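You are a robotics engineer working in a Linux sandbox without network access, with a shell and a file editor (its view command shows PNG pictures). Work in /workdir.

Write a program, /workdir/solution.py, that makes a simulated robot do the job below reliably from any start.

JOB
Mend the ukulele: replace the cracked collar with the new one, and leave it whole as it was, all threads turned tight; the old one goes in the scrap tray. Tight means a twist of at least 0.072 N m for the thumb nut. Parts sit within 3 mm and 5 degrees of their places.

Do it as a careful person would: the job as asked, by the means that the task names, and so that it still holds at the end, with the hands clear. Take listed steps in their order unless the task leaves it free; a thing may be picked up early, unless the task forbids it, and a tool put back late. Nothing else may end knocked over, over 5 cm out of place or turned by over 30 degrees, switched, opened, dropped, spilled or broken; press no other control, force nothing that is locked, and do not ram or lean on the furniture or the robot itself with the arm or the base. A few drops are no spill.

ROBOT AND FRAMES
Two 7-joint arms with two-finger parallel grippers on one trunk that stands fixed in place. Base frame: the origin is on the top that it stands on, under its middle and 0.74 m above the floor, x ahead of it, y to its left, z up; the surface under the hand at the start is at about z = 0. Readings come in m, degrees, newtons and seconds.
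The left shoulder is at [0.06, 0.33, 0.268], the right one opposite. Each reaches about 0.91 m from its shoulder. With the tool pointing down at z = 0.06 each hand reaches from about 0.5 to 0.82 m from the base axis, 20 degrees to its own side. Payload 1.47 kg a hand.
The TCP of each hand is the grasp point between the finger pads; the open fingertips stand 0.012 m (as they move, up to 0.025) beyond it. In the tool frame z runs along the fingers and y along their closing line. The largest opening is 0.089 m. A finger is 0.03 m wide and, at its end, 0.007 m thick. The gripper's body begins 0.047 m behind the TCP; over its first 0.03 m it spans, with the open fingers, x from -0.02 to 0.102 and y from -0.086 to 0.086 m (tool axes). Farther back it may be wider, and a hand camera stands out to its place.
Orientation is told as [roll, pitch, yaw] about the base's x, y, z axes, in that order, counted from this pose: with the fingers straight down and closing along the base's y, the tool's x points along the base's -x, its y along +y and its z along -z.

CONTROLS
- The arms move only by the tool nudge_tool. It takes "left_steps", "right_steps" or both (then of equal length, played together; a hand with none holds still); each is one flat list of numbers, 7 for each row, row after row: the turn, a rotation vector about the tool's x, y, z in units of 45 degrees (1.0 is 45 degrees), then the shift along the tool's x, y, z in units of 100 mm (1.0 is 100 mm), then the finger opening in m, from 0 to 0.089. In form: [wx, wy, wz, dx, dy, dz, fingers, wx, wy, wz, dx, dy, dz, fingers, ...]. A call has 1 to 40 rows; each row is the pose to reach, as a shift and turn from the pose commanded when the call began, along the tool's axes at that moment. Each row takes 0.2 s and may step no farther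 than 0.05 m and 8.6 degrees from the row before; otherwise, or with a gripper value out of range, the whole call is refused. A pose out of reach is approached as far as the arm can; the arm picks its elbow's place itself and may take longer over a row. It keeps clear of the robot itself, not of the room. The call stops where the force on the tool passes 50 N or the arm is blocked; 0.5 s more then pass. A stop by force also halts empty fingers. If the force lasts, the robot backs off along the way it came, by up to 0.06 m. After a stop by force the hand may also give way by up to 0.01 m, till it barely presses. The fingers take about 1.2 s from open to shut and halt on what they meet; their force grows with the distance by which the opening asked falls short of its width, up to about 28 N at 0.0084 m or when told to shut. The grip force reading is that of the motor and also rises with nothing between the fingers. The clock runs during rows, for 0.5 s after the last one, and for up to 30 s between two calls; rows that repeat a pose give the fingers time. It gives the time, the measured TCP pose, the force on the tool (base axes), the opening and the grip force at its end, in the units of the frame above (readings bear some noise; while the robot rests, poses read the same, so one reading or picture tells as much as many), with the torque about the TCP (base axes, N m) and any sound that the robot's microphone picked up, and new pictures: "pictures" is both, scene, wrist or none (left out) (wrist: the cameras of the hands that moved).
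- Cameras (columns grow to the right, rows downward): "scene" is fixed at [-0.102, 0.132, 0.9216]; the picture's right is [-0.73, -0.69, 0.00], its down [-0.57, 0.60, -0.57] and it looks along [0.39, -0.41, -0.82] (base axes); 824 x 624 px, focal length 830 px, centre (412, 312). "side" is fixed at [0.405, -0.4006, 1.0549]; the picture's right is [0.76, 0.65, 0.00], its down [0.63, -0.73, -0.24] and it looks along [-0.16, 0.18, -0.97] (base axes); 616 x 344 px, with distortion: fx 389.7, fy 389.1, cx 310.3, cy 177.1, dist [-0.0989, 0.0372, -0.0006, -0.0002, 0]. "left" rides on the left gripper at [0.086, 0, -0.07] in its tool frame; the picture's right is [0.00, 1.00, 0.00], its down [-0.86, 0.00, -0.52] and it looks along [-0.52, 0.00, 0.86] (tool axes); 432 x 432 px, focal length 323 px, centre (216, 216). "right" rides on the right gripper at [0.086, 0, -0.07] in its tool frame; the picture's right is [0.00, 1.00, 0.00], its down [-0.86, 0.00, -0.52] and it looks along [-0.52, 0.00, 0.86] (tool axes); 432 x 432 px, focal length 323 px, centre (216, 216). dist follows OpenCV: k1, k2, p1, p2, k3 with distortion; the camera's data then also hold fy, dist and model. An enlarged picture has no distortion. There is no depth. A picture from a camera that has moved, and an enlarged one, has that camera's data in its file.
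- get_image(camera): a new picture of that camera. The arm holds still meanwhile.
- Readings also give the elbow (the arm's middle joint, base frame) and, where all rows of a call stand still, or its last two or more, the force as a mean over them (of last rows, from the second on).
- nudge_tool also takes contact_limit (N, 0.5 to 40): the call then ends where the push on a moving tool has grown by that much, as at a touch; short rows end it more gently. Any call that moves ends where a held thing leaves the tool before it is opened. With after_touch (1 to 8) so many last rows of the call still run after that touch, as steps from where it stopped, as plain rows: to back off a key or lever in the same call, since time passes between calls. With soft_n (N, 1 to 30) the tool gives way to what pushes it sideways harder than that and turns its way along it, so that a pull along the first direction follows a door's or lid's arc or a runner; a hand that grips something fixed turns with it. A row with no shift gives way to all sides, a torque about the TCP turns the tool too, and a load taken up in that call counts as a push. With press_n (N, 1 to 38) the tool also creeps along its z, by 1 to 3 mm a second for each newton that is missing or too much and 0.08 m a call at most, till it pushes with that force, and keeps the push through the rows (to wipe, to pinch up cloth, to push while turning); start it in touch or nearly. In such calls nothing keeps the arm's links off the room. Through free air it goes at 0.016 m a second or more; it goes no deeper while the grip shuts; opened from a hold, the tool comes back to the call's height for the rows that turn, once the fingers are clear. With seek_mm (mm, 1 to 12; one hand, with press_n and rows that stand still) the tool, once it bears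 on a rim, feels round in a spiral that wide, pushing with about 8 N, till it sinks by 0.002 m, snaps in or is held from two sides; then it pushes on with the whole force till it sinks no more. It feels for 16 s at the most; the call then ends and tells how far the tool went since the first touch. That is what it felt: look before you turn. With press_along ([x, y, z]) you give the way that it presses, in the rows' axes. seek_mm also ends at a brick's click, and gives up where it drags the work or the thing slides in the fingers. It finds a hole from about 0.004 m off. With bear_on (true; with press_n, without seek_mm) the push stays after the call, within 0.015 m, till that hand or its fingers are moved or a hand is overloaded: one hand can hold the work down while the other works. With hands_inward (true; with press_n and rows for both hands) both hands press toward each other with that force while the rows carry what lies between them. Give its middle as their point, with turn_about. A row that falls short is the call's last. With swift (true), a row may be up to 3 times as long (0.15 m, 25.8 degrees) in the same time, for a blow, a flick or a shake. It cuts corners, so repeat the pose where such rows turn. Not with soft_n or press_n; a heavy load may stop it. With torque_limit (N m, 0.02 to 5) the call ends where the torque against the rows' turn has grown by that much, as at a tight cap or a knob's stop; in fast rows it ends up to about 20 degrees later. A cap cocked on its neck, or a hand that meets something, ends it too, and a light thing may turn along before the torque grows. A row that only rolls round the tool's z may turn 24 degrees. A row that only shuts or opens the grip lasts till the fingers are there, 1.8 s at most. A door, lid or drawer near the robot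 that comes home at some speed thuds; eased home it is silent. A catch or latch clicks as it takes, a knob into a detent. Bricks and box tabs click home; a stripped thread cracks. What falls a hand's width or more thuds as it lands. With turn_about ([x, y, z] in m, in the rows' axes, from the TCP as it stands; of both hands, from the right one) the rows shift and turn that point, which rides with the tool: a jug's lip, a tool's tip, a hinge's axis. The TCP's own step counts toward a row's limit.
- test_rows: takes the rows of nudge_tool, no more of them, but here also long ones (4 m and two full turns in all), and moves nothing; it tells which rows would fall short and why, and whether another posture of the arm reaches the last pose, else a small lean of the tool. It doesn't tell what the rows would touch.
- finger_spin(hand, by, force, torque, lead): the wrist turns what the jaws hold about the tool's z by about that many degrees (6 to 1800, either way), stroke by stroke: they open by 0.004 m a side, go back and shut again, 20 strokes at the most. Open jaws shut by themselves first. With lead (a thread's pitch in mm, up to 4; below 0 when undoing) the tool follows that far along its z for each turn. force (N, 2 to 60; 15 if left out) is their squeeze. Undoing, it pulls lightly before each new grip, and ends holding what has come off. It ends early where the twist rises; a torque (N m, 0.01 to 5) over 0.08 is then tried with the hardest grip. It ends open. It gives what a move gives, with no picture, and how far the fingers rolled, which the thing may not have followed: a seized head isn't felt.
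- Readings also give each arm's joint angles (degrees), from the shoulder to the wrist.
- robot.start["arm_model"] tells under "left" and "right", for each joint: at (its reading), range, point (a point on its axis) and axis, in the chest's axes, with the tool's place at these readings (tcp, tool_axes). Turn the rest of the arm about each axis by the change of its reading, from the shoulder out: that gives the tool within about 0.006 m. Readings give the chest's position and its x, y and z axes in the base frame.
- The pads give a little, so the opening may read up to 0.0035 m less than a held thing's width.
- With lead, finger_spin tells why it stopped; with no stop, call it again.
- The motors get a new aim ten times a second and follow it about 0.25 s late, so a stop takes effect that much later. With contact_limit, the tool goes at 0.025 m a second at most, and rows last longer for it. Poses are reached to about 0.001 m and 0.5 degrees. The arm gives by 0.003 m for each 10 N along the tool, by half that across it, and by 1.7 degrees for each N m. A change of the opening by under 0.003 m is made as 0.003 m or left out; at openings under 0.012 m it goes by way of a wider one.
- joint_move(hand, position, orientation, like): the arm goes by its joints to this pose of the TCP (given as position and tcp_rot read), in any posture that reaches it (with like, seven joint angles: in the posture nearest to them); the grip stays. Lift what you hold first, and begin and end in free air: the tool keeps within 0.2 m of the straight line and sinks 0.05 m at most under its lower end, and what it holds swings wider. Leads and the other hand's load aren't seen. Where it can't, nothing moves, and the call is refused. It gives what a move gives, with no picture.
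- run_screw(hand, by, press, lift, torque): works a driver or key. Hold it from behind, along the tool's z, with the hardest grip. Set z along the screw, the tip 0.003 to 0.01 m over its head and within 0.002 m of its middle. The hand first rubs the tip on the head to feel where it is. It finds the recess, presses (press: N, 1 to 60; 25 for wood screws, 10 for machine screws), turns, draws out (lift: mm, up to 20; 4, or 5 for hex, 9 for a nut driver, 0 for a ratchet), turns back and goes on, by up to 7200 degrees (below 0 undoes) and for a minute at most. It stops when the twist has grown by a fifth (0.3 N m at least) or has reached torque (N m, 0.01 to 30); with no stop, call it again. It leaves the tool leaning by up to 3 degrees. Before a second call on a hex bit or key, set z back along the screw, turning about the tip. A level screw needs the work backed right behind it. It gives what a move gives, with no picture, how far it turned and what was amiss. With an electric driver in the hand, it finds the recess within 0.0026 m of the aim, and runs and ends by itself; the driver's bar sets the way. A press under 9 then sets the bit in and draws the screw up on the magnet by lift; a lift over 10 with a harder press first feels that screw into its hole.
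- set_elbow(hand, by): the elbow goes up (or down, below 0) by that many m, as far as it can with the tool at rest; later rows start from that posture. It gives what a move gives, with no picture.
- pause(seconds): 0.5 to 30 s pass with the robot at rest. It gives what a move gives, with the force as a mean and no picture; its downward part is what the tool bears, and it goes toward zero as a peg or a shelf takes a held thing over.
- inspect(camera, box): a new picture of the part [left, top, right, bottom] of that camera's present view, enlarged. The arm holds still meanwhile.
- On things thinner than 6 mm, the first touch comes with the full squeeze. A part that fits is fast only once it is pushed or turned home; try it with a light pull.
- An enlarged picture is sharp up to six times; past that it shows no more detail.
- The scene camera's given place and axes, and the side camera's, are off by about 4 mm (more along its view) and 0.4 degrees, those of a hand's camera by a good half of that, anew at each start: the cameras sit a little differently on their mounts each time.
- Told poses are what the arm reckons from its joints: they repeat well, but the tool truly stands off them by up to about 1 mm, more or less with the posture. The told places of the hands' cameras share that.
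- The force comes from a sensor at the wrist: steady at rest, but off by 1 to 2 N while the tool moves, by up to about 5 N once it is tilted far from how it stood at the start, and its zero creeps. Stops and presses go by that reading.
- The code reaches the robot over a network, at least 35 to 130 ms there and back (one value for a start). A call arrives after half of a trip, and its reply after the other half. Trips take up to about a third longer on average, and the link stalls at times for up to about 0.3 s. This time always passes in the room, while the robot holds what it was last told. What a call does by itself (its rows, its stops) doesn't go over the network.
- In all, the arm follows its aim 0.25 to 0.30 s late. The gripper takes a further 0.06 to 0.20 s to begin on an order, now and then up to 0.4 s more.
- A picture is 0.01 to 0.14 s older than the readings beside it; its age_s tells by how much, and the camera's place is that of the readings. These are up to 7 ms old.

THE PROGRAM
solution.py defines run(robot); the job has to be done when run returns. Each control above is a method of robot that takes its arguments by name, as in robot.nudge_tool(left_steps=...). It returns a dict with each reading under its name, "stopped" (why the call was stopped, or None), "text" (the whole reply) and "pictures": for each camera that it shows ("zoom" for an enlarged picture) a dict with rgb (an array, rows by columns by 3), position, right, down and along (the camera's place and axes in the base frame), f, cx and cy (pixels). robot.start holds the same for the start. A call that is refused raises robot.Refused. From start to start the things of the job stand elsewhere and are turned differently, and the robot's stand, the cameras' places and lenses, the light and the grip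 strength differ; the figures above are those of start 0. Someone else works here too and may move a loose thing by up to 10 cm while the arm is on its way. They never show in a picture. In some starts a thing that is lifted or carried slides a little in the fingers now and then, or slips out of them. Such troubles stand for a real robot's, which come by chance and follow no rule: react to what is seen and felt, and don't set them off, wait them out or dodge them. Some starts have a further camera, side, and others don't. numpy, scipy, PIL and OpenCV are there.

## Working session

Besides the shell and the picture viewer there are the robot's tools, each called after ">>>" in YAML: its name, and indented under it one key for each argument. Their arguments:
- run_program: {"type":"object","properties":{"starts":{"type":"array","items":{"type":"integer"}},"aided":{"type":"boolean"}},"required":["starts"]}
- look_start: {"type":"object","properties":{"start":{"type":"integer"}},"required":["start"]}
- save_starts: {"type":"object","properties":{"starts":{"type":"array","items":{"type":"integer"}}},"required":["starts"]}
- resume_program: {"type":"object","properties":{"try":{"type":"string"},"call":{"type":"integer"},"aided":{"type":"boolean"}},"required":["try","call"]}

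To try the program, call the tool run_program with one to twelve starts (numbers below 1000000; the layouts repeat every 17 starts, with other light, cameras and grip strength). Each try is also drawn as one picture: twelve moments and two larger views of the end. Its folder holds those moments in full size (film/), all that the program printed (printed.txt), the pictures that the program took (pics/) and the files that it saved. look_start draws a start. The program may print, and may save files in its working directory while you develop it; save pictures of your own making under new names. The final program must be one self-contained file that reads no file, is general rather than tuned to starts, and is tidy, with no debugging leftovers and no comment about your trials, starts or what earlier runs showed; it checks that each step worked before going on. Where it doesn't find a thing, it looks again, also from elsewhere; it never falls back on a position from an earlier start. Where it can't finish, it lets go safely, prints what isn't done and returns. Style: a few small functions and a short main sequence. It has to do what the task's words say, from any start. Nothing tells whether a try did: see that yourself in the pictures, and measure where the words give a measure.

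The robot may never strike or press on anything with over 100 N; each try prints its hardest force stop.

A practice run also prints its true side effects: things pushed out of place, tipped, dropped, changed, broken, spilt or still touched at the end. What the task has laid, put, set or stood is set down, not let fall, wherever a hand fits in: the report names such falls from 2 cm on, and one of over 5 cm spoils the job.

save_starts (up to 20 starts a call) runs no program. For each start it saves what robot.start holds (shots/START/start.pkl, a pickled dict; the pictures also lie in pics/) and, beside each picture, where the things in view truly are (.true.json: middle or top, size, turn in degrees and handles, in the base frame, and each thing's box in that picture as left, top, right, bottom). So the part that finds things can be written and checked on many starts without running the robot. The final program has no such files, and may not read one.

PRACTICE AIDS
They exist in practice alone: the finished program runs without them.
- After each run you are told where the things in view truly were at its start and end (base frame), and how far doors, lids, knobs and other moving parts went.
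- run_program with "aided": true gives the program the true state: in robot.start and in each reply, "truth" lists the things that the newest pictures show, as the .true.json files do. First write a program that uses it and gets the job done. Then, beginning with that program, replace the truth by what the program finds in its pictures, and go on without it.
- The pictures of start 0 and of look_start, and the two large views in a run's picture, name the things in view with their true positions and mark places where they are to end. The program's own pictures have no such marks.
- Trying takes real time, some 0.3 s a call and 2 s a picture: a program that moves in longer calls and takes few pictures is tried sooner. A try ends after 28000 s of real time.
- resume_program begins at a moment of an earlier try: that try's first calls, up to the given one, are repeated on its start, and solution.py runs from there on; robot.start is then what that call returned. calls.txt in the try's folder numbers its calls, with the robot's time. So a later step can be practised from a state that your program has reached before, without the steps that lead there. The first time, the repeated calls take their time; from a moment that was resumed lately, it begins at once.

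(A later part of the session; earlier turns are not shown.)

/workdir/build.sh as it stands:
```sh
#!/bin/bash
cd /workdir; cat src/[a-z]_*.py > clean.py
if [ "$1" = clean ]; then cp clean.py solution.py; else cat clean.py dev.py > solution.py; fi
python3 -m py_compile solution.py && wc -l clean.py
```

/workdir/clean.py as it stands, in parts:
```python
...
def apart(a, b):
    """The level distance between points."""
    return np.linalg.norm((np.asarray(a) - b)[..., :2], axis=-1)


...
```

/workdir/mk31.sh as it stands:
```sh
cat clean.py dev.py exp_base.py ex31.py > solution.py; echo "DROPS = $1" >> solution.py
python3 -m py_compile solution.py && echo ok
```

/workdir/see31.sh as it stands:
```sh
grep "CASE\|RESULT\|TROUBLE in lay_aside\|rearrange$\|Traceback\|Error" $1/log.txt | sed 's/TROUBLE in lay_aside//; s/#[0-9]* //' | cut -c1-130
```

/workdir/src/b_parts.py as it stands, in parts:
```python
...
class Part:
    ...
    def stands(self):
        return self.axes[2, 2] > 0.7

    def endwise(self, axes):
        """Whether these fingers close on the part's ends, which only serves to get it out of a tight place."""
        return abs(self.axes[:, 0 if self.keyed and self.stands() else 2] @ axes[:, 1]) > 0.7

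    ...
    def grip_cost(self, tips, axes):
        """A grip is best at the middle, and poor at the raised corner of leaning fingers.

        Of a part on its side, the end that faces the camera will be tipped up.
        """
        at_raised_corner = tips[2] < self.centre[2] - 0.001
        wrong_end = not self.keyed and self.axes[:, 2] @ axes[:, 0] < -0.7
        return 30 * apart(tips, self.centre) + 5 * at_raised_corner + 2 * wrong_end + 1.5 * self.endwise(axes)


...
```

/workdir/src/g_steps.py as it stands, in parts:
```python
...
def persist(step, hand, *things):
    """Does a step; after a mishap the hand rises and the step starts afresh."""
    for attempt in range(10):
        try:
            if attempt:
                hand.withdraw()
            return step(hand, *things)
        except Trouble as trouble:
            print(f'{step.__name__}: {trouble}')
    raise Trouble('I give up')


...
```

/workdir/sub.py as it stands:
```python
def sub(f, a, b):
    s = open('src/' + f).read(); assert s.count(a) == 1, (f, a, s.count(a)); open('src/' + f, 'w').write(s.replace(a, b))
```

```bash
cd /workdir && ls runs/059_start238298 | head; bash see31.sh runs/059_start238298; grep -v "err \[" runs/059_start238298/log.txt | awk '$1>1100 && $1<1750' | grep -v " JM \| J \[" | cut -c1-190 | head -150
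```

```text
calls.txt
film
film.png
log.txt
pics
printed.txt
shots.pkl
solution.py
 493.2 rearrange
 570.9 RESULT ok 122
 613.4 CASE ('peg button', 214, -95, 135, 90) [('peg button', [214.0, -95.0, 9.0])]
 650.3 rearrange
 727.9 RESULT ok 114
 760.9 CASE ('thumb nut', 313, -100, 135, 0) [('thumb nut', [315.0, -99.0, 5.0])]
 804.4 RESULT ok 44
 839.1 rearrange
 906.4 CASE ('peg button', 300, -96, 135, 70) [('peg button', [376.0, -3.0, 9.0])]
 944.7  something is in the way of the fingers
1012.9 RESULT ok 106
1045.4 CASE ('thumb nut', 298, -96, 135, 0) [('thumb nut', [334.0, -96.0, 6.0])]
1081.9 rearrange
1137.5 rearrange
1140.4  the hand cannot get there
1147.8 rearrange
1153.0  the thumb nut slipped out
1177.2 rearrange
1191.8  the thumb nut slipped out
1231.1 rearrange
1276.7 rearrange
1279.8  the hand cannot get there
1288.5 rearrange
1340.5 rearrange
1383.2  the thumb nut slipped out
1420.4 rearrange
1520.4 rearrange
1658.2 rearrange
1664.9  the thumb nut slipped out
1694.1  something is in the way of the fingers
1728.4  something is in the way of the fingers
1765.3  something is in the way of the fingers
1800.2  something is in the way of the fingers
1800.2 RESULT FAILED I give up
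1102.6 #389 pick thumb nut
1102.6 #389 search thumb nut
1106.4   #394 [85] sight thumb nut  True [0.72, 0.77, 0.85] [173.9, -229.2, 5.0] yaw 2.8 tilt 180.0 
1110.8   #396 [86] sight thumb nut  True [0.73, 0.67, 0.85] [173.6, -229.9, 4.5] yaw -3.2 tilt 180.0 
1114.4 #397 roomiest [173.6, -229.9, 4.5]
1114.4    pose [173.6, -229.9, 4.5] [0.0, 0.0, 0.0] -183
1120.7   #401 [87] sight thumb nut  True [0.77, 0.57, 0.84] [174.8, -230.2, 4.5] yaw 10.5 tilt 0.0 
1127.9 #402 nudge_tool {'contact_limit': 5}  [183.6, -230.6, 45.9] [-0.1, -20.0, 176.8] gap 0.0316 F [-0.7, -0.4, 0.8] 
1127.9   #403 [88] sight thumb nut  True [0.76, 0.49, 0.8] [174.6, -230.1, 4.5] yaw 10.2 tilt 0.0 
1133.1 #404 nudge_tool {'contact_limit': 5}  [183.2, -229.2, 29.6] [-0.3, -20.1, -176.5] gap 0.0316 F [-0.5, -0.3, 0.7] 
1137.5 #406 rearrange
1137.5 #406 roomiest
1137.5    pose [140.0, -170.0, 12.0] [-10.0, -30.0, 0.0] -41
1139.3 REFUSED joint_move it found no way there; nothing moved
1140.4 TROUBLE in rearrange the hand cannot get there
1140.4 TROUBLE in lay_aside the hand cannot get there
1141.7 #410 lay_aside thumb nut
1147.8 #414 roomiest [150.0, -140.0, 0.0]
1147.8    pose [150.0, -140.0, 0.0] [0.0, 0.0, 0.0] 15
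1147.8 #415 rearrange
1147.8 #415 roomiest
1147.8    pose [150.0, -230.0, 12.0] [0.0, -90.0, 0.0] -1
1153.0 TROUBLE in rearrange the thumb nut slipped out
1153.0 TROUBLE in lay_aside the thumb nut slipped out
1154.0 #419 lay_aside thumb nut
1157.7 #423 roomiest [140.0, -170.0, 0.0]
1157.7    pose [140.0, -170.0, 0.0] [0.0, 0.0, 0.0] 0
1157.7 #424 pick thumb nut
1157.7 #424 search thumb nut
1159.9   #429 [92] sight thumb nut  True [0.93] [177.0, -115.9, 4.5] yaw 5.4 tilt 0.0 
1161.6   #431 [93] sight thumb nut  True [0.93] [176.9, -115.9, 4.5] yaw 17.1 tilt 0.0 
1163.0 #432 roomiest [176.9, -115.9, 4.5]
1163.0    pose [176.9, -115.9, 4.5] [0.0, 0.0, 0.0] 17
1166.2   #436 [94] sight thumb nut  True [0.87] [176.5, -116.6, 4.5] yaw 16.4 tilt 0.0 
1170.7 #437 nudge_tool {'contact_limit': 5}  [168.9, -119.0, 46.6] [0.2, -19.9, 16.9] gap 0.0316 F [-0.9, -0.4, 0.0] 
1170.7   #438 [95] sight thumb nut  True [0.87] [176.9, -116.6, 4.5] yaw 11.8 tilt 0.0 
1172.8 #439 nudge_tool {'contact_limit': 5}  [168.3, -118.3, 29.8] [0.3, -19.9, 11.8] gap 0.0316 F [-1.0, -0.3, 0.2] 
1177.2 #441 rearrange
1177.2 #441 roomiest
1177.2    pose [160.0, -230.0, 12.0] [20.0, -60.0, 0.0] 0
1188.6 #447 nudge_tool {'contact_limit': 5}  [180.0, -230.2, 40.0] [0.1, 51.9, 0.2] gap 0.0136 F [-0.3, -0.7, 1.2] 
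1190.2 #448 nudge_tool {'contact_limit': 3}  [179.6, -230.4, 29.7] [0.1, 51.9, 0.2] gap 0.0 F [-0.2, -0.8, 1.4] stopped in row 5 (left hand): the force on the tool changed 
1191.8 TROUBLE in rearrange the thumb nut slipped out
1191.8 TROUBLE in lay_aside the thumb nut slipped out
1194.0 #450 lay_aside thumb nut
1197.7 #454 roomiest [150.0, -140.0, 0.0]
1197.7    pose [150.0, -140.0, 0.0] [0.0, 0.0, 0.0] 15
1197.7 #455 pick thumb nut
1197.7 #455 search thumb nut
1199.9   #460 [98] sight thumb nut  True [0.54, 0.82, 0.56] [156.9, -230.6, 6.6] yaw -187.8 tilt 90.0 
1205.5   #462 [99] sight thumb nut  True [0.43, 0.79, 0.51] [156.8, -230.6, 6.6] yaw -188.1 tilt 90.0 
1208.6 #463 roomiest [156.8, -230.6, 6.6]
1208.6    pose [156.8, -230.6, 6.6] [0.0, 0.0, 0.0] -188
1214.8   #467 [100] sight thumb nut  True [0.58, 0.88, 0.61] [157.9, -231.3, 6.6] yaw -7.7 tilt 90.0 
1221.8 #468 nudge_tool {'contact_limit': 5}  [166.5, -232.6, 48.5] [0.2, -19.9, 171.8] gap 0.0304 F [-0.5, -0.8, 0.7] 
1221.8   #469 [101] sight thumb nut  True [0.56, 0.79, 0.44] [158.0, -231.1, 6.6] yaw -7.4 tilt 90.0 
1226.8 #470 nudge_tool {'contact_limit': 5}  [166.6, -232.3, 29.6] [0.1, -20.0, 172.3] gap 0.0304 F [-0.6, -0.7, 0.6] 
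1231.1 #472 rearrange
1231.1 #472 roomiest
1231.1    pose [190.0, 0.0, 12.0] [40.0, 140.0, 0.0] 32
1245.0 #478 nudge_tool {'contact_limit': 5}  [207.0, 10.3, 39.9] [-0.2, 51.9, 31.3] gap 0.0124 F [-0.5, -1.4, 0.2] 
1246.9 #479 nudge_tool {'contact_limit': 3}  [207.4, 10.6, 27.6] [-0.2, 51.9, 31.4] gap 0.0124 F [0.1, -1.2, 1.2] stopped in row 7 (left hand): the force on the tool changed 
1251.5 #482 pick thumb nut
1251.5 #482 search thumb nut
1255.4   #487 [103] sight thumb nut  True [0.92] [193.1, 2.1, 4.5] yaw 13.3 tilt 0.0 
1257.1   #489 [104] sight thumb nut  True [0.93] [192.5, 2.2, 4.5] yaw 16.7 tilt 0.0 
1258.5 #490 roomiest [192.5, 2.2, 4.5]
1258.5    pose [192.5, 2.2, 4.5] [0.0, 0.0, 0.0] -103
1266.0   #494 [105] sight thumb nut  True [0.92] [192.6, 1.8, 4.5] yaw 2.0 tilt 0.0 
1270.4 #495 nudge_tool {'contact_limit': 5}  [194.9, 10.4, 46.5] [0.2, -20.0, -103.3] gap 0.0312 F [-0.6, -1.0, -0.1] 
1270.4   #496 [106] sight thumb nut  True [0.88] [192.6, 1.4, 4.5] yaw 20.3 tilt 0.0 
1272.3 #497 nudge_tool {'contact_limit': 5}  [194.4, 10.0, 30.1] [0.1, -20.1, -99.8] gap 0.0312 F [-0.6, -0.8, -0.1] 
1276.7 #499 rearrange
1276.7 #499 roomiest
1276.7    pose [170.0, -240.0, 12.0] [20.0, -100.0, 0.0] 1
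1278.6 REFUSED joint_move it found no way there; nothing moved
1279.8 TROUBLE in rearrange the hand cannot get there
1279.8 TROUBLE in lay_aside the hand cannot get there
1281.2 #503 lay_aside thumb nut
1288.5 #507 roomiest [150.0, -140.0, 0.0]
1288.5    pose [150.0, -140.0, 0.0] [0.0, 0.0, 0.0] 15
1288.5 #508 rearrange
1288.5 #508 roomiest
1288.5    pose [170.0, 10.0, 12.0] [20.0, 150.0, 0.0] 29
1300.5 #513 nudge_tool {'contact_limit': 5}  [187.2, 19.4, 39.9] [-0.1, 51.9, 28.8] gap 0.0124 F [-0.3, -1.4, 0.4] 
1302.4 #514 nudge_tool {'contact_limit': 3}  [187.7, 19.7, 27.5] [0.0, 51.9, 28.8] gap 0.0124 F [0.3, -1.2, 0.8] stopped in row 7 (left hand): the force on the tool changed 
1307.2 #517 pick thumb nut
1307.2 #517 search thumb nut
1311.2   #522 [109] sight thumb nut  True [0.56, 0.83, 0.56] [173.4, 12.2, 6.6] yaw -151.3 tilt 90.0 
1315.0   #524 [110] sight thumb nut  True [0.5, 0.82, 0.56] [173.2, 12.0, 6.6] yaw 28.3 tilt 90.0 
1318.3 #525 roomiest [173.2, 12.0, 6.6]
1318.3    pose [173.2, 12.0, 6.6] [0.0, 0.0, 0.0] -152
1324.2   #529 [111] sight thumb nut  True [0.57, 0.88, 0.64] [173.9, 11.6, 6.6] yaw 28.5 tilt 90.0 
1331.2 #530 nudge_tool {'contact_limit': 5}  [181.5, 15.7, 48.3] [-0.2, -19.9, -151.8] gap 0.0308 F [-0.4, -0.6, 0.3] 
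1331.2   #531 [112] sight thumb nut  True [0.55, 0.8, 0.5] [173.6, 11.8, 6.6] yaw 28.6 tilt 90.0 
1336.1 #532 nudge_tool {'contact_limit': 5}  [181.0, 16.0, 30.1] [-0.2, -19.9, -151.3] gap 0.0308 F [-0.5, -0.4, 0.3] 
1340.5 #534 rearrange
1340.5 #534 roomiest
1340.5    pose [160.0, -210.0, 12.0] [10.0, -70.0, 0.0] -20
1355.5 #540 nudge_tool {'contact_limit': 5}  [179.2, -216.7, 39.7] [0.4, 52.1, -19.1] gap 0.0124 F [-0.4, 0.1, 1.0] 
1356.8 #541 nudge_tool {'contact_limit': 3}  [179.7, -216.2, 33.7] [0.4, 52.0, -19.0] gap 0.0124 F [-0.6, 0.2, 1.7] stopped in row 4 (left hand): the force on the tool changed 
1361.5 #544 pick thumb nut
1361.5 #544 search thumb nut
1365.5   #549 [114] sight thumb nut  True [0.92] [165.0, -211.5, 4.5] yaw 15.7 tilt 0.0 
1367.1   #551 [115] sight thumb nut  True [0.92] [164.8, -211.7, 4.5] yaw 20.1 tilt 0.0 
1368.5 #552 roomiest [164.8, -211.7, 4.5]
1368.5    pose [164.8, -211.7, 4.5] [0.0, 0.0, 0.0] -40
1372.3   #556 [116] sight thumb nut  True [0.89] [164.9, -211.7, 4.5] yaw -6.7 tilt 0.0 
1376.7 #557 nudge_tool {'contact_limit': 5}  [157.8, -205.9, 46.1] [0.0, -20.3, -39.8] gap 0.0316 F [-1.1, -0.4, -0.4] 
1376.7   #558 [117] sight thumb nut  True [0.87] [165.2, -212.1, 4.5] yaw 7.4 tilt 0.0 
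1378.7 #559 nudge_tool {'contact_limit': 5}  [158.3, -206.9, 29.8] [0.1, -20.0, -37.6] gap 0.0316 F [-1.0, -0.2, -0.2] 
1381.6 #561 nudge_tool {}  [158.7, -206.9, 70.0] [0.1, -20.1, -37.6] gap 0.0 F [-0.9, -0.2, -0.5] stopped in row 5 (left hand): the held thing left the tool; 
1383.2 TROUBLE in pick the thumb nut slipped out
1383.2 TROUBLE in lay_aside the thumb nut slipped out
1384.6 #563 lay_aside thumb nut
1388.2 #567 roomiest [150.0, -140.0, 0.0]
1388.2    pose [150.0, -140.0, 0.0] [0.0, 0.0, 0.0] -15
1388.2 #568 pick thumb nut
1388.2 #568 search thumb nut
1390.4   #573 [120] sight thumb nut  True [0.55, 0.83, 0.62] [176.6, -205.3, 6.6] yaw 50.9 tilt 90.0 
1396.7   #575 [121] sight thumb nut  True [0.5, 0.84, 0.61] [176.5, -205.3, 6.6] yaw 50.9 tilt 90.0 
1401.0 #576 roomiest [176.5, -205.3, 6.6]
1401.0    pose [176.5, -205.3, 6.6] [0.0, 0.0, 0.0] -39
1404.1   #580 [122] sight thumb nut  True [0.56, 0.85, 0.62] [176.6, -206.0, 6.6] yaw -129.1 tilt 90.0 
1411.0 #581 nudge_tool {'contact_limit': 5}  [176.7, -206.3, 50.1] [-0.1, 0.1, -39.0] gap 0.0268 F [-0.9, -0.1, 0.2] 
1411.0   #582 [123] sight thumb nut  True [0.56, 0.86, 0.59] [176.3, -205.9, 6.6] yaw 51.0 tilt 90.0 
1416.0 #583 nudge_tool {'contact_limit': 5}  [176.5, -206.4, 31.6] [-0.1, 0.1, -39.0] gap 0.0268 F [-0.8, -0.2, 0.3] 
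1420.4 #585 rearrange
1420.4 #585 roomiest
1420.4    pose [150.0, -140.0, 12.0] [0.0, 0.0, 0.0] -39
1431.3 #591 nudge_tool {'contact_limit': 5}  [149.9, -140.2, 49.5] [-0.1, 0.1, -39.0] gap 0.0088 F [-1.0, -0.3, -0.2] 
1433.6 #592 nudge_tool {'contact_limit': 3}  [150.2, -140.6, 31.2] [-0.1, 0.1, -39.0] gap 0.0088 F [-1.0, -0.2, 0.1] stopped in row 8 (left hand): the force on the tool changed 
1437.5 #595 pick thumb nut
1437.5 #595 search thumb nut
1441.4   #600 [125] sight thumb nut  False [0.61, 0.64, 0.61] [165.8, -128.4, 59.7] yaw 21.4 tilt 0.0 
1441.4   #601 [126] sight thumb nut  False [0.63, 0.65, 0.6] [165.6, -128.9, 58.1] yaw 19.2 tilt 0.0 
1441.4   #602 [127] sight thumb nut  True [0.86] [244.5, -69.6, 75.8] yaw 0.2 tilt 0.0 
1441.4   #603 [128] sight thumb nut  True [0.81, 0.65, 0.84] [286.5, -120.8, 74.2] yaw 15.8 tilt 0.0 
1441.4   #604 [129] sight thumb nut  True [0.77, 0.4, 0.83] [285.2, -68.1, 97.2] yaw 20.3 tilt 0.0 
1441.4   #605 [130] sight thumb nut  True [0.77, 0.39, 0.75] [354.2, 46.8, 87.4] yaw 21.7 tilt 0.0 
1460.1   #607 [131] sight thumb nut  True [0.75, 0.71, 0.77] [353.6, 53.5, 88.5] yaw 23.0 tilt 0.0 
1463.5   #609 [132] sight thumb nut  False [0.24, 0.35, 0.23] [244.6, -37.4, 6.6] yaw -270.0 tilt 90.0 
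1463.5   #610 [133] sight thumb nut  False [0.63, 0.54, 0.64] [246.6, -115.0, 87.2] yaw 14.9 tilt 0.0 
1463.5   #611 [134] sight thumb nut  False [0.65, 0.55, 0.63] [246.2, -115.6, 82.8] yaw 21.8 tilt 0.0 
1463.5   #612 [135] sight thumb nut  False [0.28, 0.6, 0.29] [286.2, -160.3, 62.1] yaw 0.7 tilt 90.0 
1463.5   #613 [136] sight thumb nut  False [0.17, 0.25, 0.17] [221.1, -324.7, 25.0] yaw 89.8 tilt 90.0 
1463.5   #614 [137] sight thumb nut  False [0.3, 0.37, 0.37] [301.2, -39.6, 4.5] yaw 8.8 tilt 0.0 
1463.5   #615 [138] sight thumb nut  False [0.13, 0.27, 0.2] [189.6, -313.8, 43.4] yaw -59.8 tilt 90.0 
1463.5   #616 [139] sight thumb nut  False [0.3, 0.34, 0.27] [231.5, -188.3, 4.5] yaw 13.0 tilt 0.0 
1463.5   #617 [140] sight thumb nut  False [0.23, 0.45, 0.3] [251.3, -114.5, 85.0] yaw -249.9 tilt 90.0 
```

```bash
cd /workdir && grep -v "err \[" runs/059_start238298/log.txt | awk '$1>1463 && $1<1810' | grep -v " JM \| J \[\|False" | cut -c1-170 | head -90
```

```text
1493.6   #622 [142] sight thumb nut  True [0.59, 0.82, 0.59] [149.5, -140.5, 6.6] yaw -129.9 tilt 90.0 
1497.9   #624 [143] sight thumb nut  True [0.57, 0.85, 0.59] [149.5, -140.7, 6.6] yaw 51.4 tilt 90.0 
1501.0 #625 roomiest [149.5, -140.7, 6.6]
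1501.0    pose [149.5, -140.7, 6.6] [0.0, 0.0, 0.0] -39
1504.7   #629 [144] sight thumb nut  True [0.57, 0.85, 0.66] [149.2, -141.1, 6.6] yaw -129.8 tilt 90.0 
1511.2 #630 nudge_tool {'contact_limit': 5}  [149.5, -140.6, 49.7] [-0.1, -0.1, -38.6] gap 0.0268 F [-1.0, -0.1, -0.1] 
1511.2   #631 [145] sight thumb nut  True [0.52, 0.89, 0.59] [149.1, -141.2, 6.6] yaw 51.2 tilt 90.0 
1516.1 #632 nudge_tool {'contact_limit': 5}  [149.6, -141.1, 31.5] [-0.1, -0.1, -38.6] gap 0.0268 F [-0.9, -0.2, -0.1] 
1520.4 #634 rearrange
1520.4 #634 roomiest
1520.4    pose [370.0, -180.0, 12.0] [-10.0, -20.0, 0.0] -159
1535.7 #640 nudge_tool {'contact_limit': 5}  [370.1, -179.8, 49.6] [0.1, 0.0, -159.0] gap 0.0092 F [-0.8, -0.1, -0.4] 
1537.9 #641 nudge_tool {'contact_limit': 3}  [369.8, -180.1, 32.7] [0.1, 0.0, -159.0] gap 0.0088 F [-0.8, -0.3, 0.2] stopped in row 8 (left hand): the force on the tool c
1541.8 #644 pick thumb nut
1541.8 #644 search thumb nut
1548.7   #649 [147] sight thumb nut  True [0.55, 0.81, 0.63] [369.8, -180.6, 6.6] yaw -69.9 tilt 90.0 
1557.8   #653 [149] sight thumb nut  True [0.58, 0.82, 0.56] [370.0, -180.5, 6.6] yaw -69.4 tilt 90.0 
1566.7   #657 [151] sight thumb nut  True [0.81, 0.67, 0.8] [286.3, -120.7, 75.4] yaw 10.9 tilt 0.0 
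1566.7   #658 [152] sight thumb nut  True [0.72, 0.73, 0.78] [356.2, 48.7, 80.0] yaw 5.7 tilt 0.0 
1574.5   #660 [153] sight thumb nut  True [0.76, 0.69, 0.77] [353.1, 52.9, 91.4] yaw 19.9 tilt 0.0 
1577.9   #662 [154] sight thumb nut  True [0.8, 0.56, 0.81] [245.0, -68.6, 91.8] yaw -0.2 tilt 0.0 
1577.9   #663 [155] sight thumb nut  True [0.81, 0.33, 0.82] [286.1, -69.1, 80.5] yaw 10.2 tilt 0.0 
1628.1   #677 [166] sight thumb nut  True [0.51, 0.89, 0.52] [370.2, -180.6, 6.6] yaw -249.2 tilt 90.0 
1632.8   #679 [167] sight thumb nut  True [0.55, 0.88, 0.56] [370.1, -180.7, 6.6] yaw -250.2 tilt 90.0 
1636.2 #680 roomiest [370.1, -180.7, 6.6]
1636.2    pose [370.1, -180.7, 6.6] [0.0, 0.0, 0.0] -160
1642.2   #684 [168] sight thumb nut  True [0.45, 0.85, 0.48] [370.3, -180.4, 6.6] yaw -249.1 tilt 90.0 
1649.1 #685 nudge_tool {'contact_limit': 5}  [370.5, -180.2, 49.9] [-0.2, -0.1, -160.2] gap 0.0264 F [-0.8, -0.3, -0.3] 
1649.1   #686 [169] sight thumb nut  True [0.44, 0.86, 0.45] [370.2, -180.4, 6.6] yaw -249.0 tilt 90.0 
1653.9 #687 nudge_tool {'contact_limit': 5}  [370.3, -180.3, 31.8] [-0.2, -0.1, -159.1] gap 0.0264 F [-0.8, -0.5, 0.1] 
1658.2 #689 rearrange
1658.2 #689 roomiest
1658.2    pose [140.0, -120.0, 12.0] [-10.0, 20.0, 0.0] -40
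1664.9 TROUBLE in rearrange the thumb nut slipped out
1664.9 TROUBLE in lay_aside the thumb nut slipped out
1665.9 #694 lay_aside thumb nut
1671.1 #698 roomiest [150.0, -140.0, 0.0]
1671.1    pose [150.0, -140.0, 0.0] [0.0, 0.0, 0.0] 15
1671.1 #699 pick thumb nut
1671.1 #699 search thumb nut
1673.2   #704 [172] sight thumb nut  True [0.48, 0.79, 0.49] [294.1, -176.9, 6.6] yaw -143.8 tilt 90.0 
1677.4   #706 [173] sight thumb nut  True [0.39, 0.79, 0.47] [293.7, -177.5, 6.6] yaw -143.7 tilt 90.0 
1680.3 #707 roomiest [293.7, -177.5, 6.6]
1680.3    pose [299.6, -185.5, 6.6] [5.9, -8.1, 0.0] -234
1685.5   #711 [174] sight thumb nut  True [0.47, 0.88, 0.49] [294.5, -176.4, 17.4] yaw 34.9 tilt 90.0 
1690.9 #712 nudge_tool {'contact_limit': 5}  [301.0, -184.3, 61.9] [0.0, 0.2, 126.1] gap 0.0272 F [-0.3, -0.3, 1.9] 
1690.9   #713 [175] sight thumb nut  True [0.4, 0.88, 0.39] [294.0, -175.4, 15.1] yaw 34.6 tilt 90.0 
1694.1 #714 nudge_tool {'contact_limit': 5}  [300.3, -183.9, 61.3] [0.0, 0.2, 125.8] gap 0.0272 F [0.3, 0.1, 1.1] stopped in row 3 (left hand): the force on the tool chan
1694.1 TROUBLE in pick something is in the way of the fingers
1694.1 TROUBLE in lay_aside something is in the way of the fingers
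1695.5 #715 lay_aside thumb nut
1701.1 #719 roomiest [150.0, -140.0, 0.0]
1701.1    pose [150.0, -140.0, 0.0] [0.0, 0.0, 0.0] 15
1701.1 #720 pick thumb nut
1701.1 #720 search thumb nut
1703.2   #725 [178] sight thumb nut  True [0.47, 0.76, 0.47] [293.6, -176.8, 6.6] yaw -143.6 tilt 90.0 
1707.6   #727 [179] sight thumb nut  True [0.43, 0.78, 0.42] [293.6, -177.6, 6.6] yaw 36.4 tilt 90.0 
1711.3 #728 roomiest [293.6, -177.6, 6.6]
1711.3    pose [293.6, -177.6, 6.6] [0.0, 0.0, 0.0] -144
1717.8   #732 [180] sight thumb nut  True [0.76, 0.83, 0.75] [293.7, -174.6, 14.1] yaw 5.0 tilt 0.0 
1724.5 #733 nudge_tool {'contact_limit': 5}  [301.5, -169.4, 58.0] [0.0, -20.0, -143.7] gap 0.0308 F [-0.5, -1.7, 1.7] 
1724.5   #734 [181] sight thumb nut  True [0.72, 0.87, 0.71] [294.5, -174.0, 14.9] yaw -145.1 tilt 90.0 
1728.4 #735 nudge_tool {'contact_limit': 5}  [301.6, -169.1, 58.0] [-0.2, -20.0, -143.6] gap 0.0312 F [-0.5, -0.5, 1.9] stopped in row 2 (left hand): the force on the too
1728.4 TROUBLE in pick something is in the way of the fingers
1728.4 TROUBLE in lay_aside something is in the way of the fingers
1729.7 #736 lay_aside thumb nut
1737.0 #740 roomiest [150.0, -140.0, 0.0]
1737.0    pose [150.0, -140.0, 0.0] [0.0, 0.0, 0.0] 15
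1737.0 #741 pick thumb nut
1737.0 #741 search thumb nut
1739.2   #746 [184] sight thumb nut  True [0.44, 0.77, 0.5] [293.9, -176.8, 6.6] yaw -144.1 tilt 90.0 
1743.8   #748 [185] sight thumb nut  True [0.37, 0.75, 0.41] [293.8, -177.6, 6.6] yaw 36.9 tilt 90.0 
1747.4 #749 roomiest [293.8, -177.6, 6.6]
1747.4    pose [286.3, -183.2, 10.0] [-7.5, -5.6, 3.4] -143
1754.0   #753 [186] sight thumb nut  True [0.75, 0.83, 0.71] [294.2, -174.4, 14.5] yaw 3.9 tilt 0.0 
1760.4 #754 nudge_tool {'contact_limit': 5}  [293.8, -174.8, 61.4] [0.0, -20.0, -143.3] gap 0.0308 F [-0.5, -0.7, 0.8] stopped in row 14 (left hand): the force on the too
1760.4   #755 [187] sight thumb nut  True [0.74, 0.86, 0.74] [294.2, -174.4, 15.0] yaw -145.2 tilt 90.0 
1765.3 #756 nudge_tool {'contact_limit': 5}  [294.0, -175.1, 61.3] [0.1, -20.1, -143.7] gap 0.0308 F [-0.6, -0.9, 0.7] stopped in row 2 (left hand): the force on the tool
1765.3 TROUBLE in pick something is in the way of the fingers
1765.3 TROUBLE in lay_aside something is in the way of the fingers
1766.7 #757 lay_aside thumb nut
1773.9 #761 roomiest [150.0, -140.0, 0.0]
1773.9    pose [150.0, -140.0, 0.0] [0.0, 0.0, 0.0] 15
1773.9 #762 pick thumb nut
1773.9 #762 search thumb nut
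1776.0   #767 [190] sight thumb nut  True [0.44, 0.79, 0.51] [293.8, -176.7, 6.6] yaw -144.0 tilt 90.0 
1780.4   #769 [191] sight thumb nut  True [0.41, 0.74, 0.45] [293.8, -177.3, 6.6] yaw 36.1 tilt 90.0 
1783.4 #770 roomiest [293.8, -177.3, 6.6]
1783.4    pose [299.7, -185.4, 6.6] [5.9, -8.1, 0.0] -234
1788.6   #774 [192] sight thumb nut  True [0.44, 0.92, 0.46] [294.7, -176.6, 17.7] yaw -145.1 tilt 90.0 
```

```bash
cd /workdir && python3 - <<'E'
from sub import sub
sub('b_parts.py', """        return 30 * apart(tips, self.centre) + 5 * at_raised_corner + 2 * wrong_end + 1.5 * self.endwise(axes)
""", """        detour = self.endwise(axes) * (1.5 if self.stands() else 3)
        return 30 * apart(tips, self.centre) + 5 * at_raised_corner + 2 * wrong_end + detour
""")
sub('g_steps.py', "for attempt in range(10):", "for attempt in range(20):")
E
bash mk31.sh "[('n',298,-96,135,0)]"
```

```text
ok
```

>>> resume_program:
  try: "055_start238298"
  call: 171
  aided: true

```text
start 238298: the program ran to its end; ended at 652 s after 145 calls; force stops 0; side effects: none; picture: runs/060_start238298/film.png
truly, at the start (base frame, m): collar middle [0.215, 0.111, 0.009], turned -70.0 degrees; peg button middle [0.244, -0.121, 0.06], turned -90.0 degrees; collar middle [0.286, -0.121, 0.047], turned -90.0 degrees; peg button middle [0.286, -0.121, 0.06], turned -90.0 degrees; collar middle [0.244, -0.07, 0.047], turned -90.0 degrees; peg button middle [0.244, -0.07, 0.06], turned -90.0 degrees; collar middle [0.286, -0.07, 0.047], turned -90.0 degrees; peg button middle [0.286, -0.07, 0.06], turned -90.0 degrees; thumb nut middle [0.244, -0.121, 0.073], turned -90.0 degrees; thumb nut middle [0.286, -0.121, 0.073], turned -90.0 degrees; thumb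 nut middle [0.244, -0.07, 0.073], turned -90.0 degrees; thumb nut middle [0.286, -0.07, 0.073], turned -90.0 degrees; cracked collar middle [0.244, -0.121, 0.047], turned -90.0 degrees; koa scrap top [0.372, 0.068, 0.004], turned -110.0 degrees; leaflet middle [0.557, -0.123, 0.133], turned -93.0 degrees; scrap tray middle [0.372, 0.068, 0.01], turned -110.0 degrees
truly, at the end (base frame, m): collar middle [0.244, -0.121, 0.047], turned -84.0 degrees; peg button middle [0.4, -0.081, 0.009], turned 15.0 degrees; collar middle [0.286, -0.121, 0.047], turned -90.0 degrees; peg button middle [0.286, -0.121, 0.06], turned -90.0 degrees; collar middle [0.244, -0.07, 0.047], turned -90.0 degrees; peg button middle [0.244, -0.07, 0.06], turned -90.0 degrees; collar middle [0.286, -0.07, 0.047], turned -90.0 degrees; peg button middle [0.286, -0.07, 0.06], turned -90.0 degrees; thumb nut middle [0.149, -0.14, 0.005], turned 151.0 degrees; thumb nut middle [0.286, -0.121, 0.073], turned -90.0 degrees; thumb nut middle [0.244, -0.07, 0.073], turned -90.0 degrees; thumb nut middle [0.286, -0.07, 0.073], turned -90.0 degrees; cracked collar middle [0.374, 0.068, 0.009], turned -93.0 degrees; koa scrap top [0.372, 0.068, 0.004], turned -110.0 degrees; wax tin middle [0.305, -0.705, 0.017], turned -102.0 degrees; blue tray middle [0.215, 0.111, 0.005], turned -70.0 degrees
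```

```bash
cd /workdir; bash see31.sh runs/060_start238298; tail -3 runs/060_start238298/log.txt
```

```text
 494.8 rearrange
 566.4 RESULT ok 117
 598.4 CASE ('thumb nut', 298, -96, 135, 0) [('thumb nut', [327.0, -133.0, 5.0])]
 650.7 RESULT ok 52
 650.7 #144 let_go
 652.1       err [0.8, -0.2, 0.7] [-0.0, 0.2, 0.1]
 652.1 END elbow 0.472 wall 0.024038000000000004
```

```bash
cd /workdir && ./build.sh && python3 -c "
import random
random.seed(61)
print([17*random.randrange(18000,58000)+k for k in (2,9,12,0,1,3,4,5,6,7,8,10)])
print([17*random.randrange(18000,58000)+k for k in (11,13,14,15,16,2,9,12,0,4,6,8)])"; cat chk.sh; cat summ.py
```

```text
814 clean.py
[856904, 508445, 926223, 547502, 663188, 632794, 663582, 336877, 847643, 704215, 706358, 378549]
[757769, 819974, 673435, 492726, 678843, 313040, 866261, 408267, 500157, 682061, 335382, 788995]
for r in "$@"; do echo "$r: $(grep END $r/log.txt | cut -c1-50) | $(grep -c 'TROUBLE in \(put_on\|lay_aside\|scrap\|tighten\)' $r/log.txt) troubles | $(grep "finger_spin.*'by': 360" $r/log.txt | tail -1 | sed 's/.*torque.: \([0-9.]*\)}.*\] /\1 /' | cut -c1-110)"; done
import json,pickle,glob,sys
for i in (map(int,sys.argv[1:])):
    d=pickle.load(open(f'shots/{i}/start.pkl','rb'))
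    th={}
    for f in glob.glob(f'shots/{i}/pics/*.true.json'):
        for t in json.load(open(f))['things']:
            p=t.get('centre',t.get('top'))
            th[(t['name'],tuple(p))]=t
    print('==',i,list(d['pictures']),'L',d['left_position'],d['left_tcp_rot'],'R',d['right_position'],d['right_tcp_rot'], 'cam',d['pictures']['scene']['position'])
    seen=set()
    for (n,p),t in sorted(th.items()):
        if n in('peg button','thumb nut') and n in seen: continue
        if n=='collar' and p[2]>0.03:
            if 'c' in seen: continue
            seen.add('c')
        seen.add(n)
        print('   ',n,p,t['size'],t['yaw'],t.get('foot_top_z',''))
```

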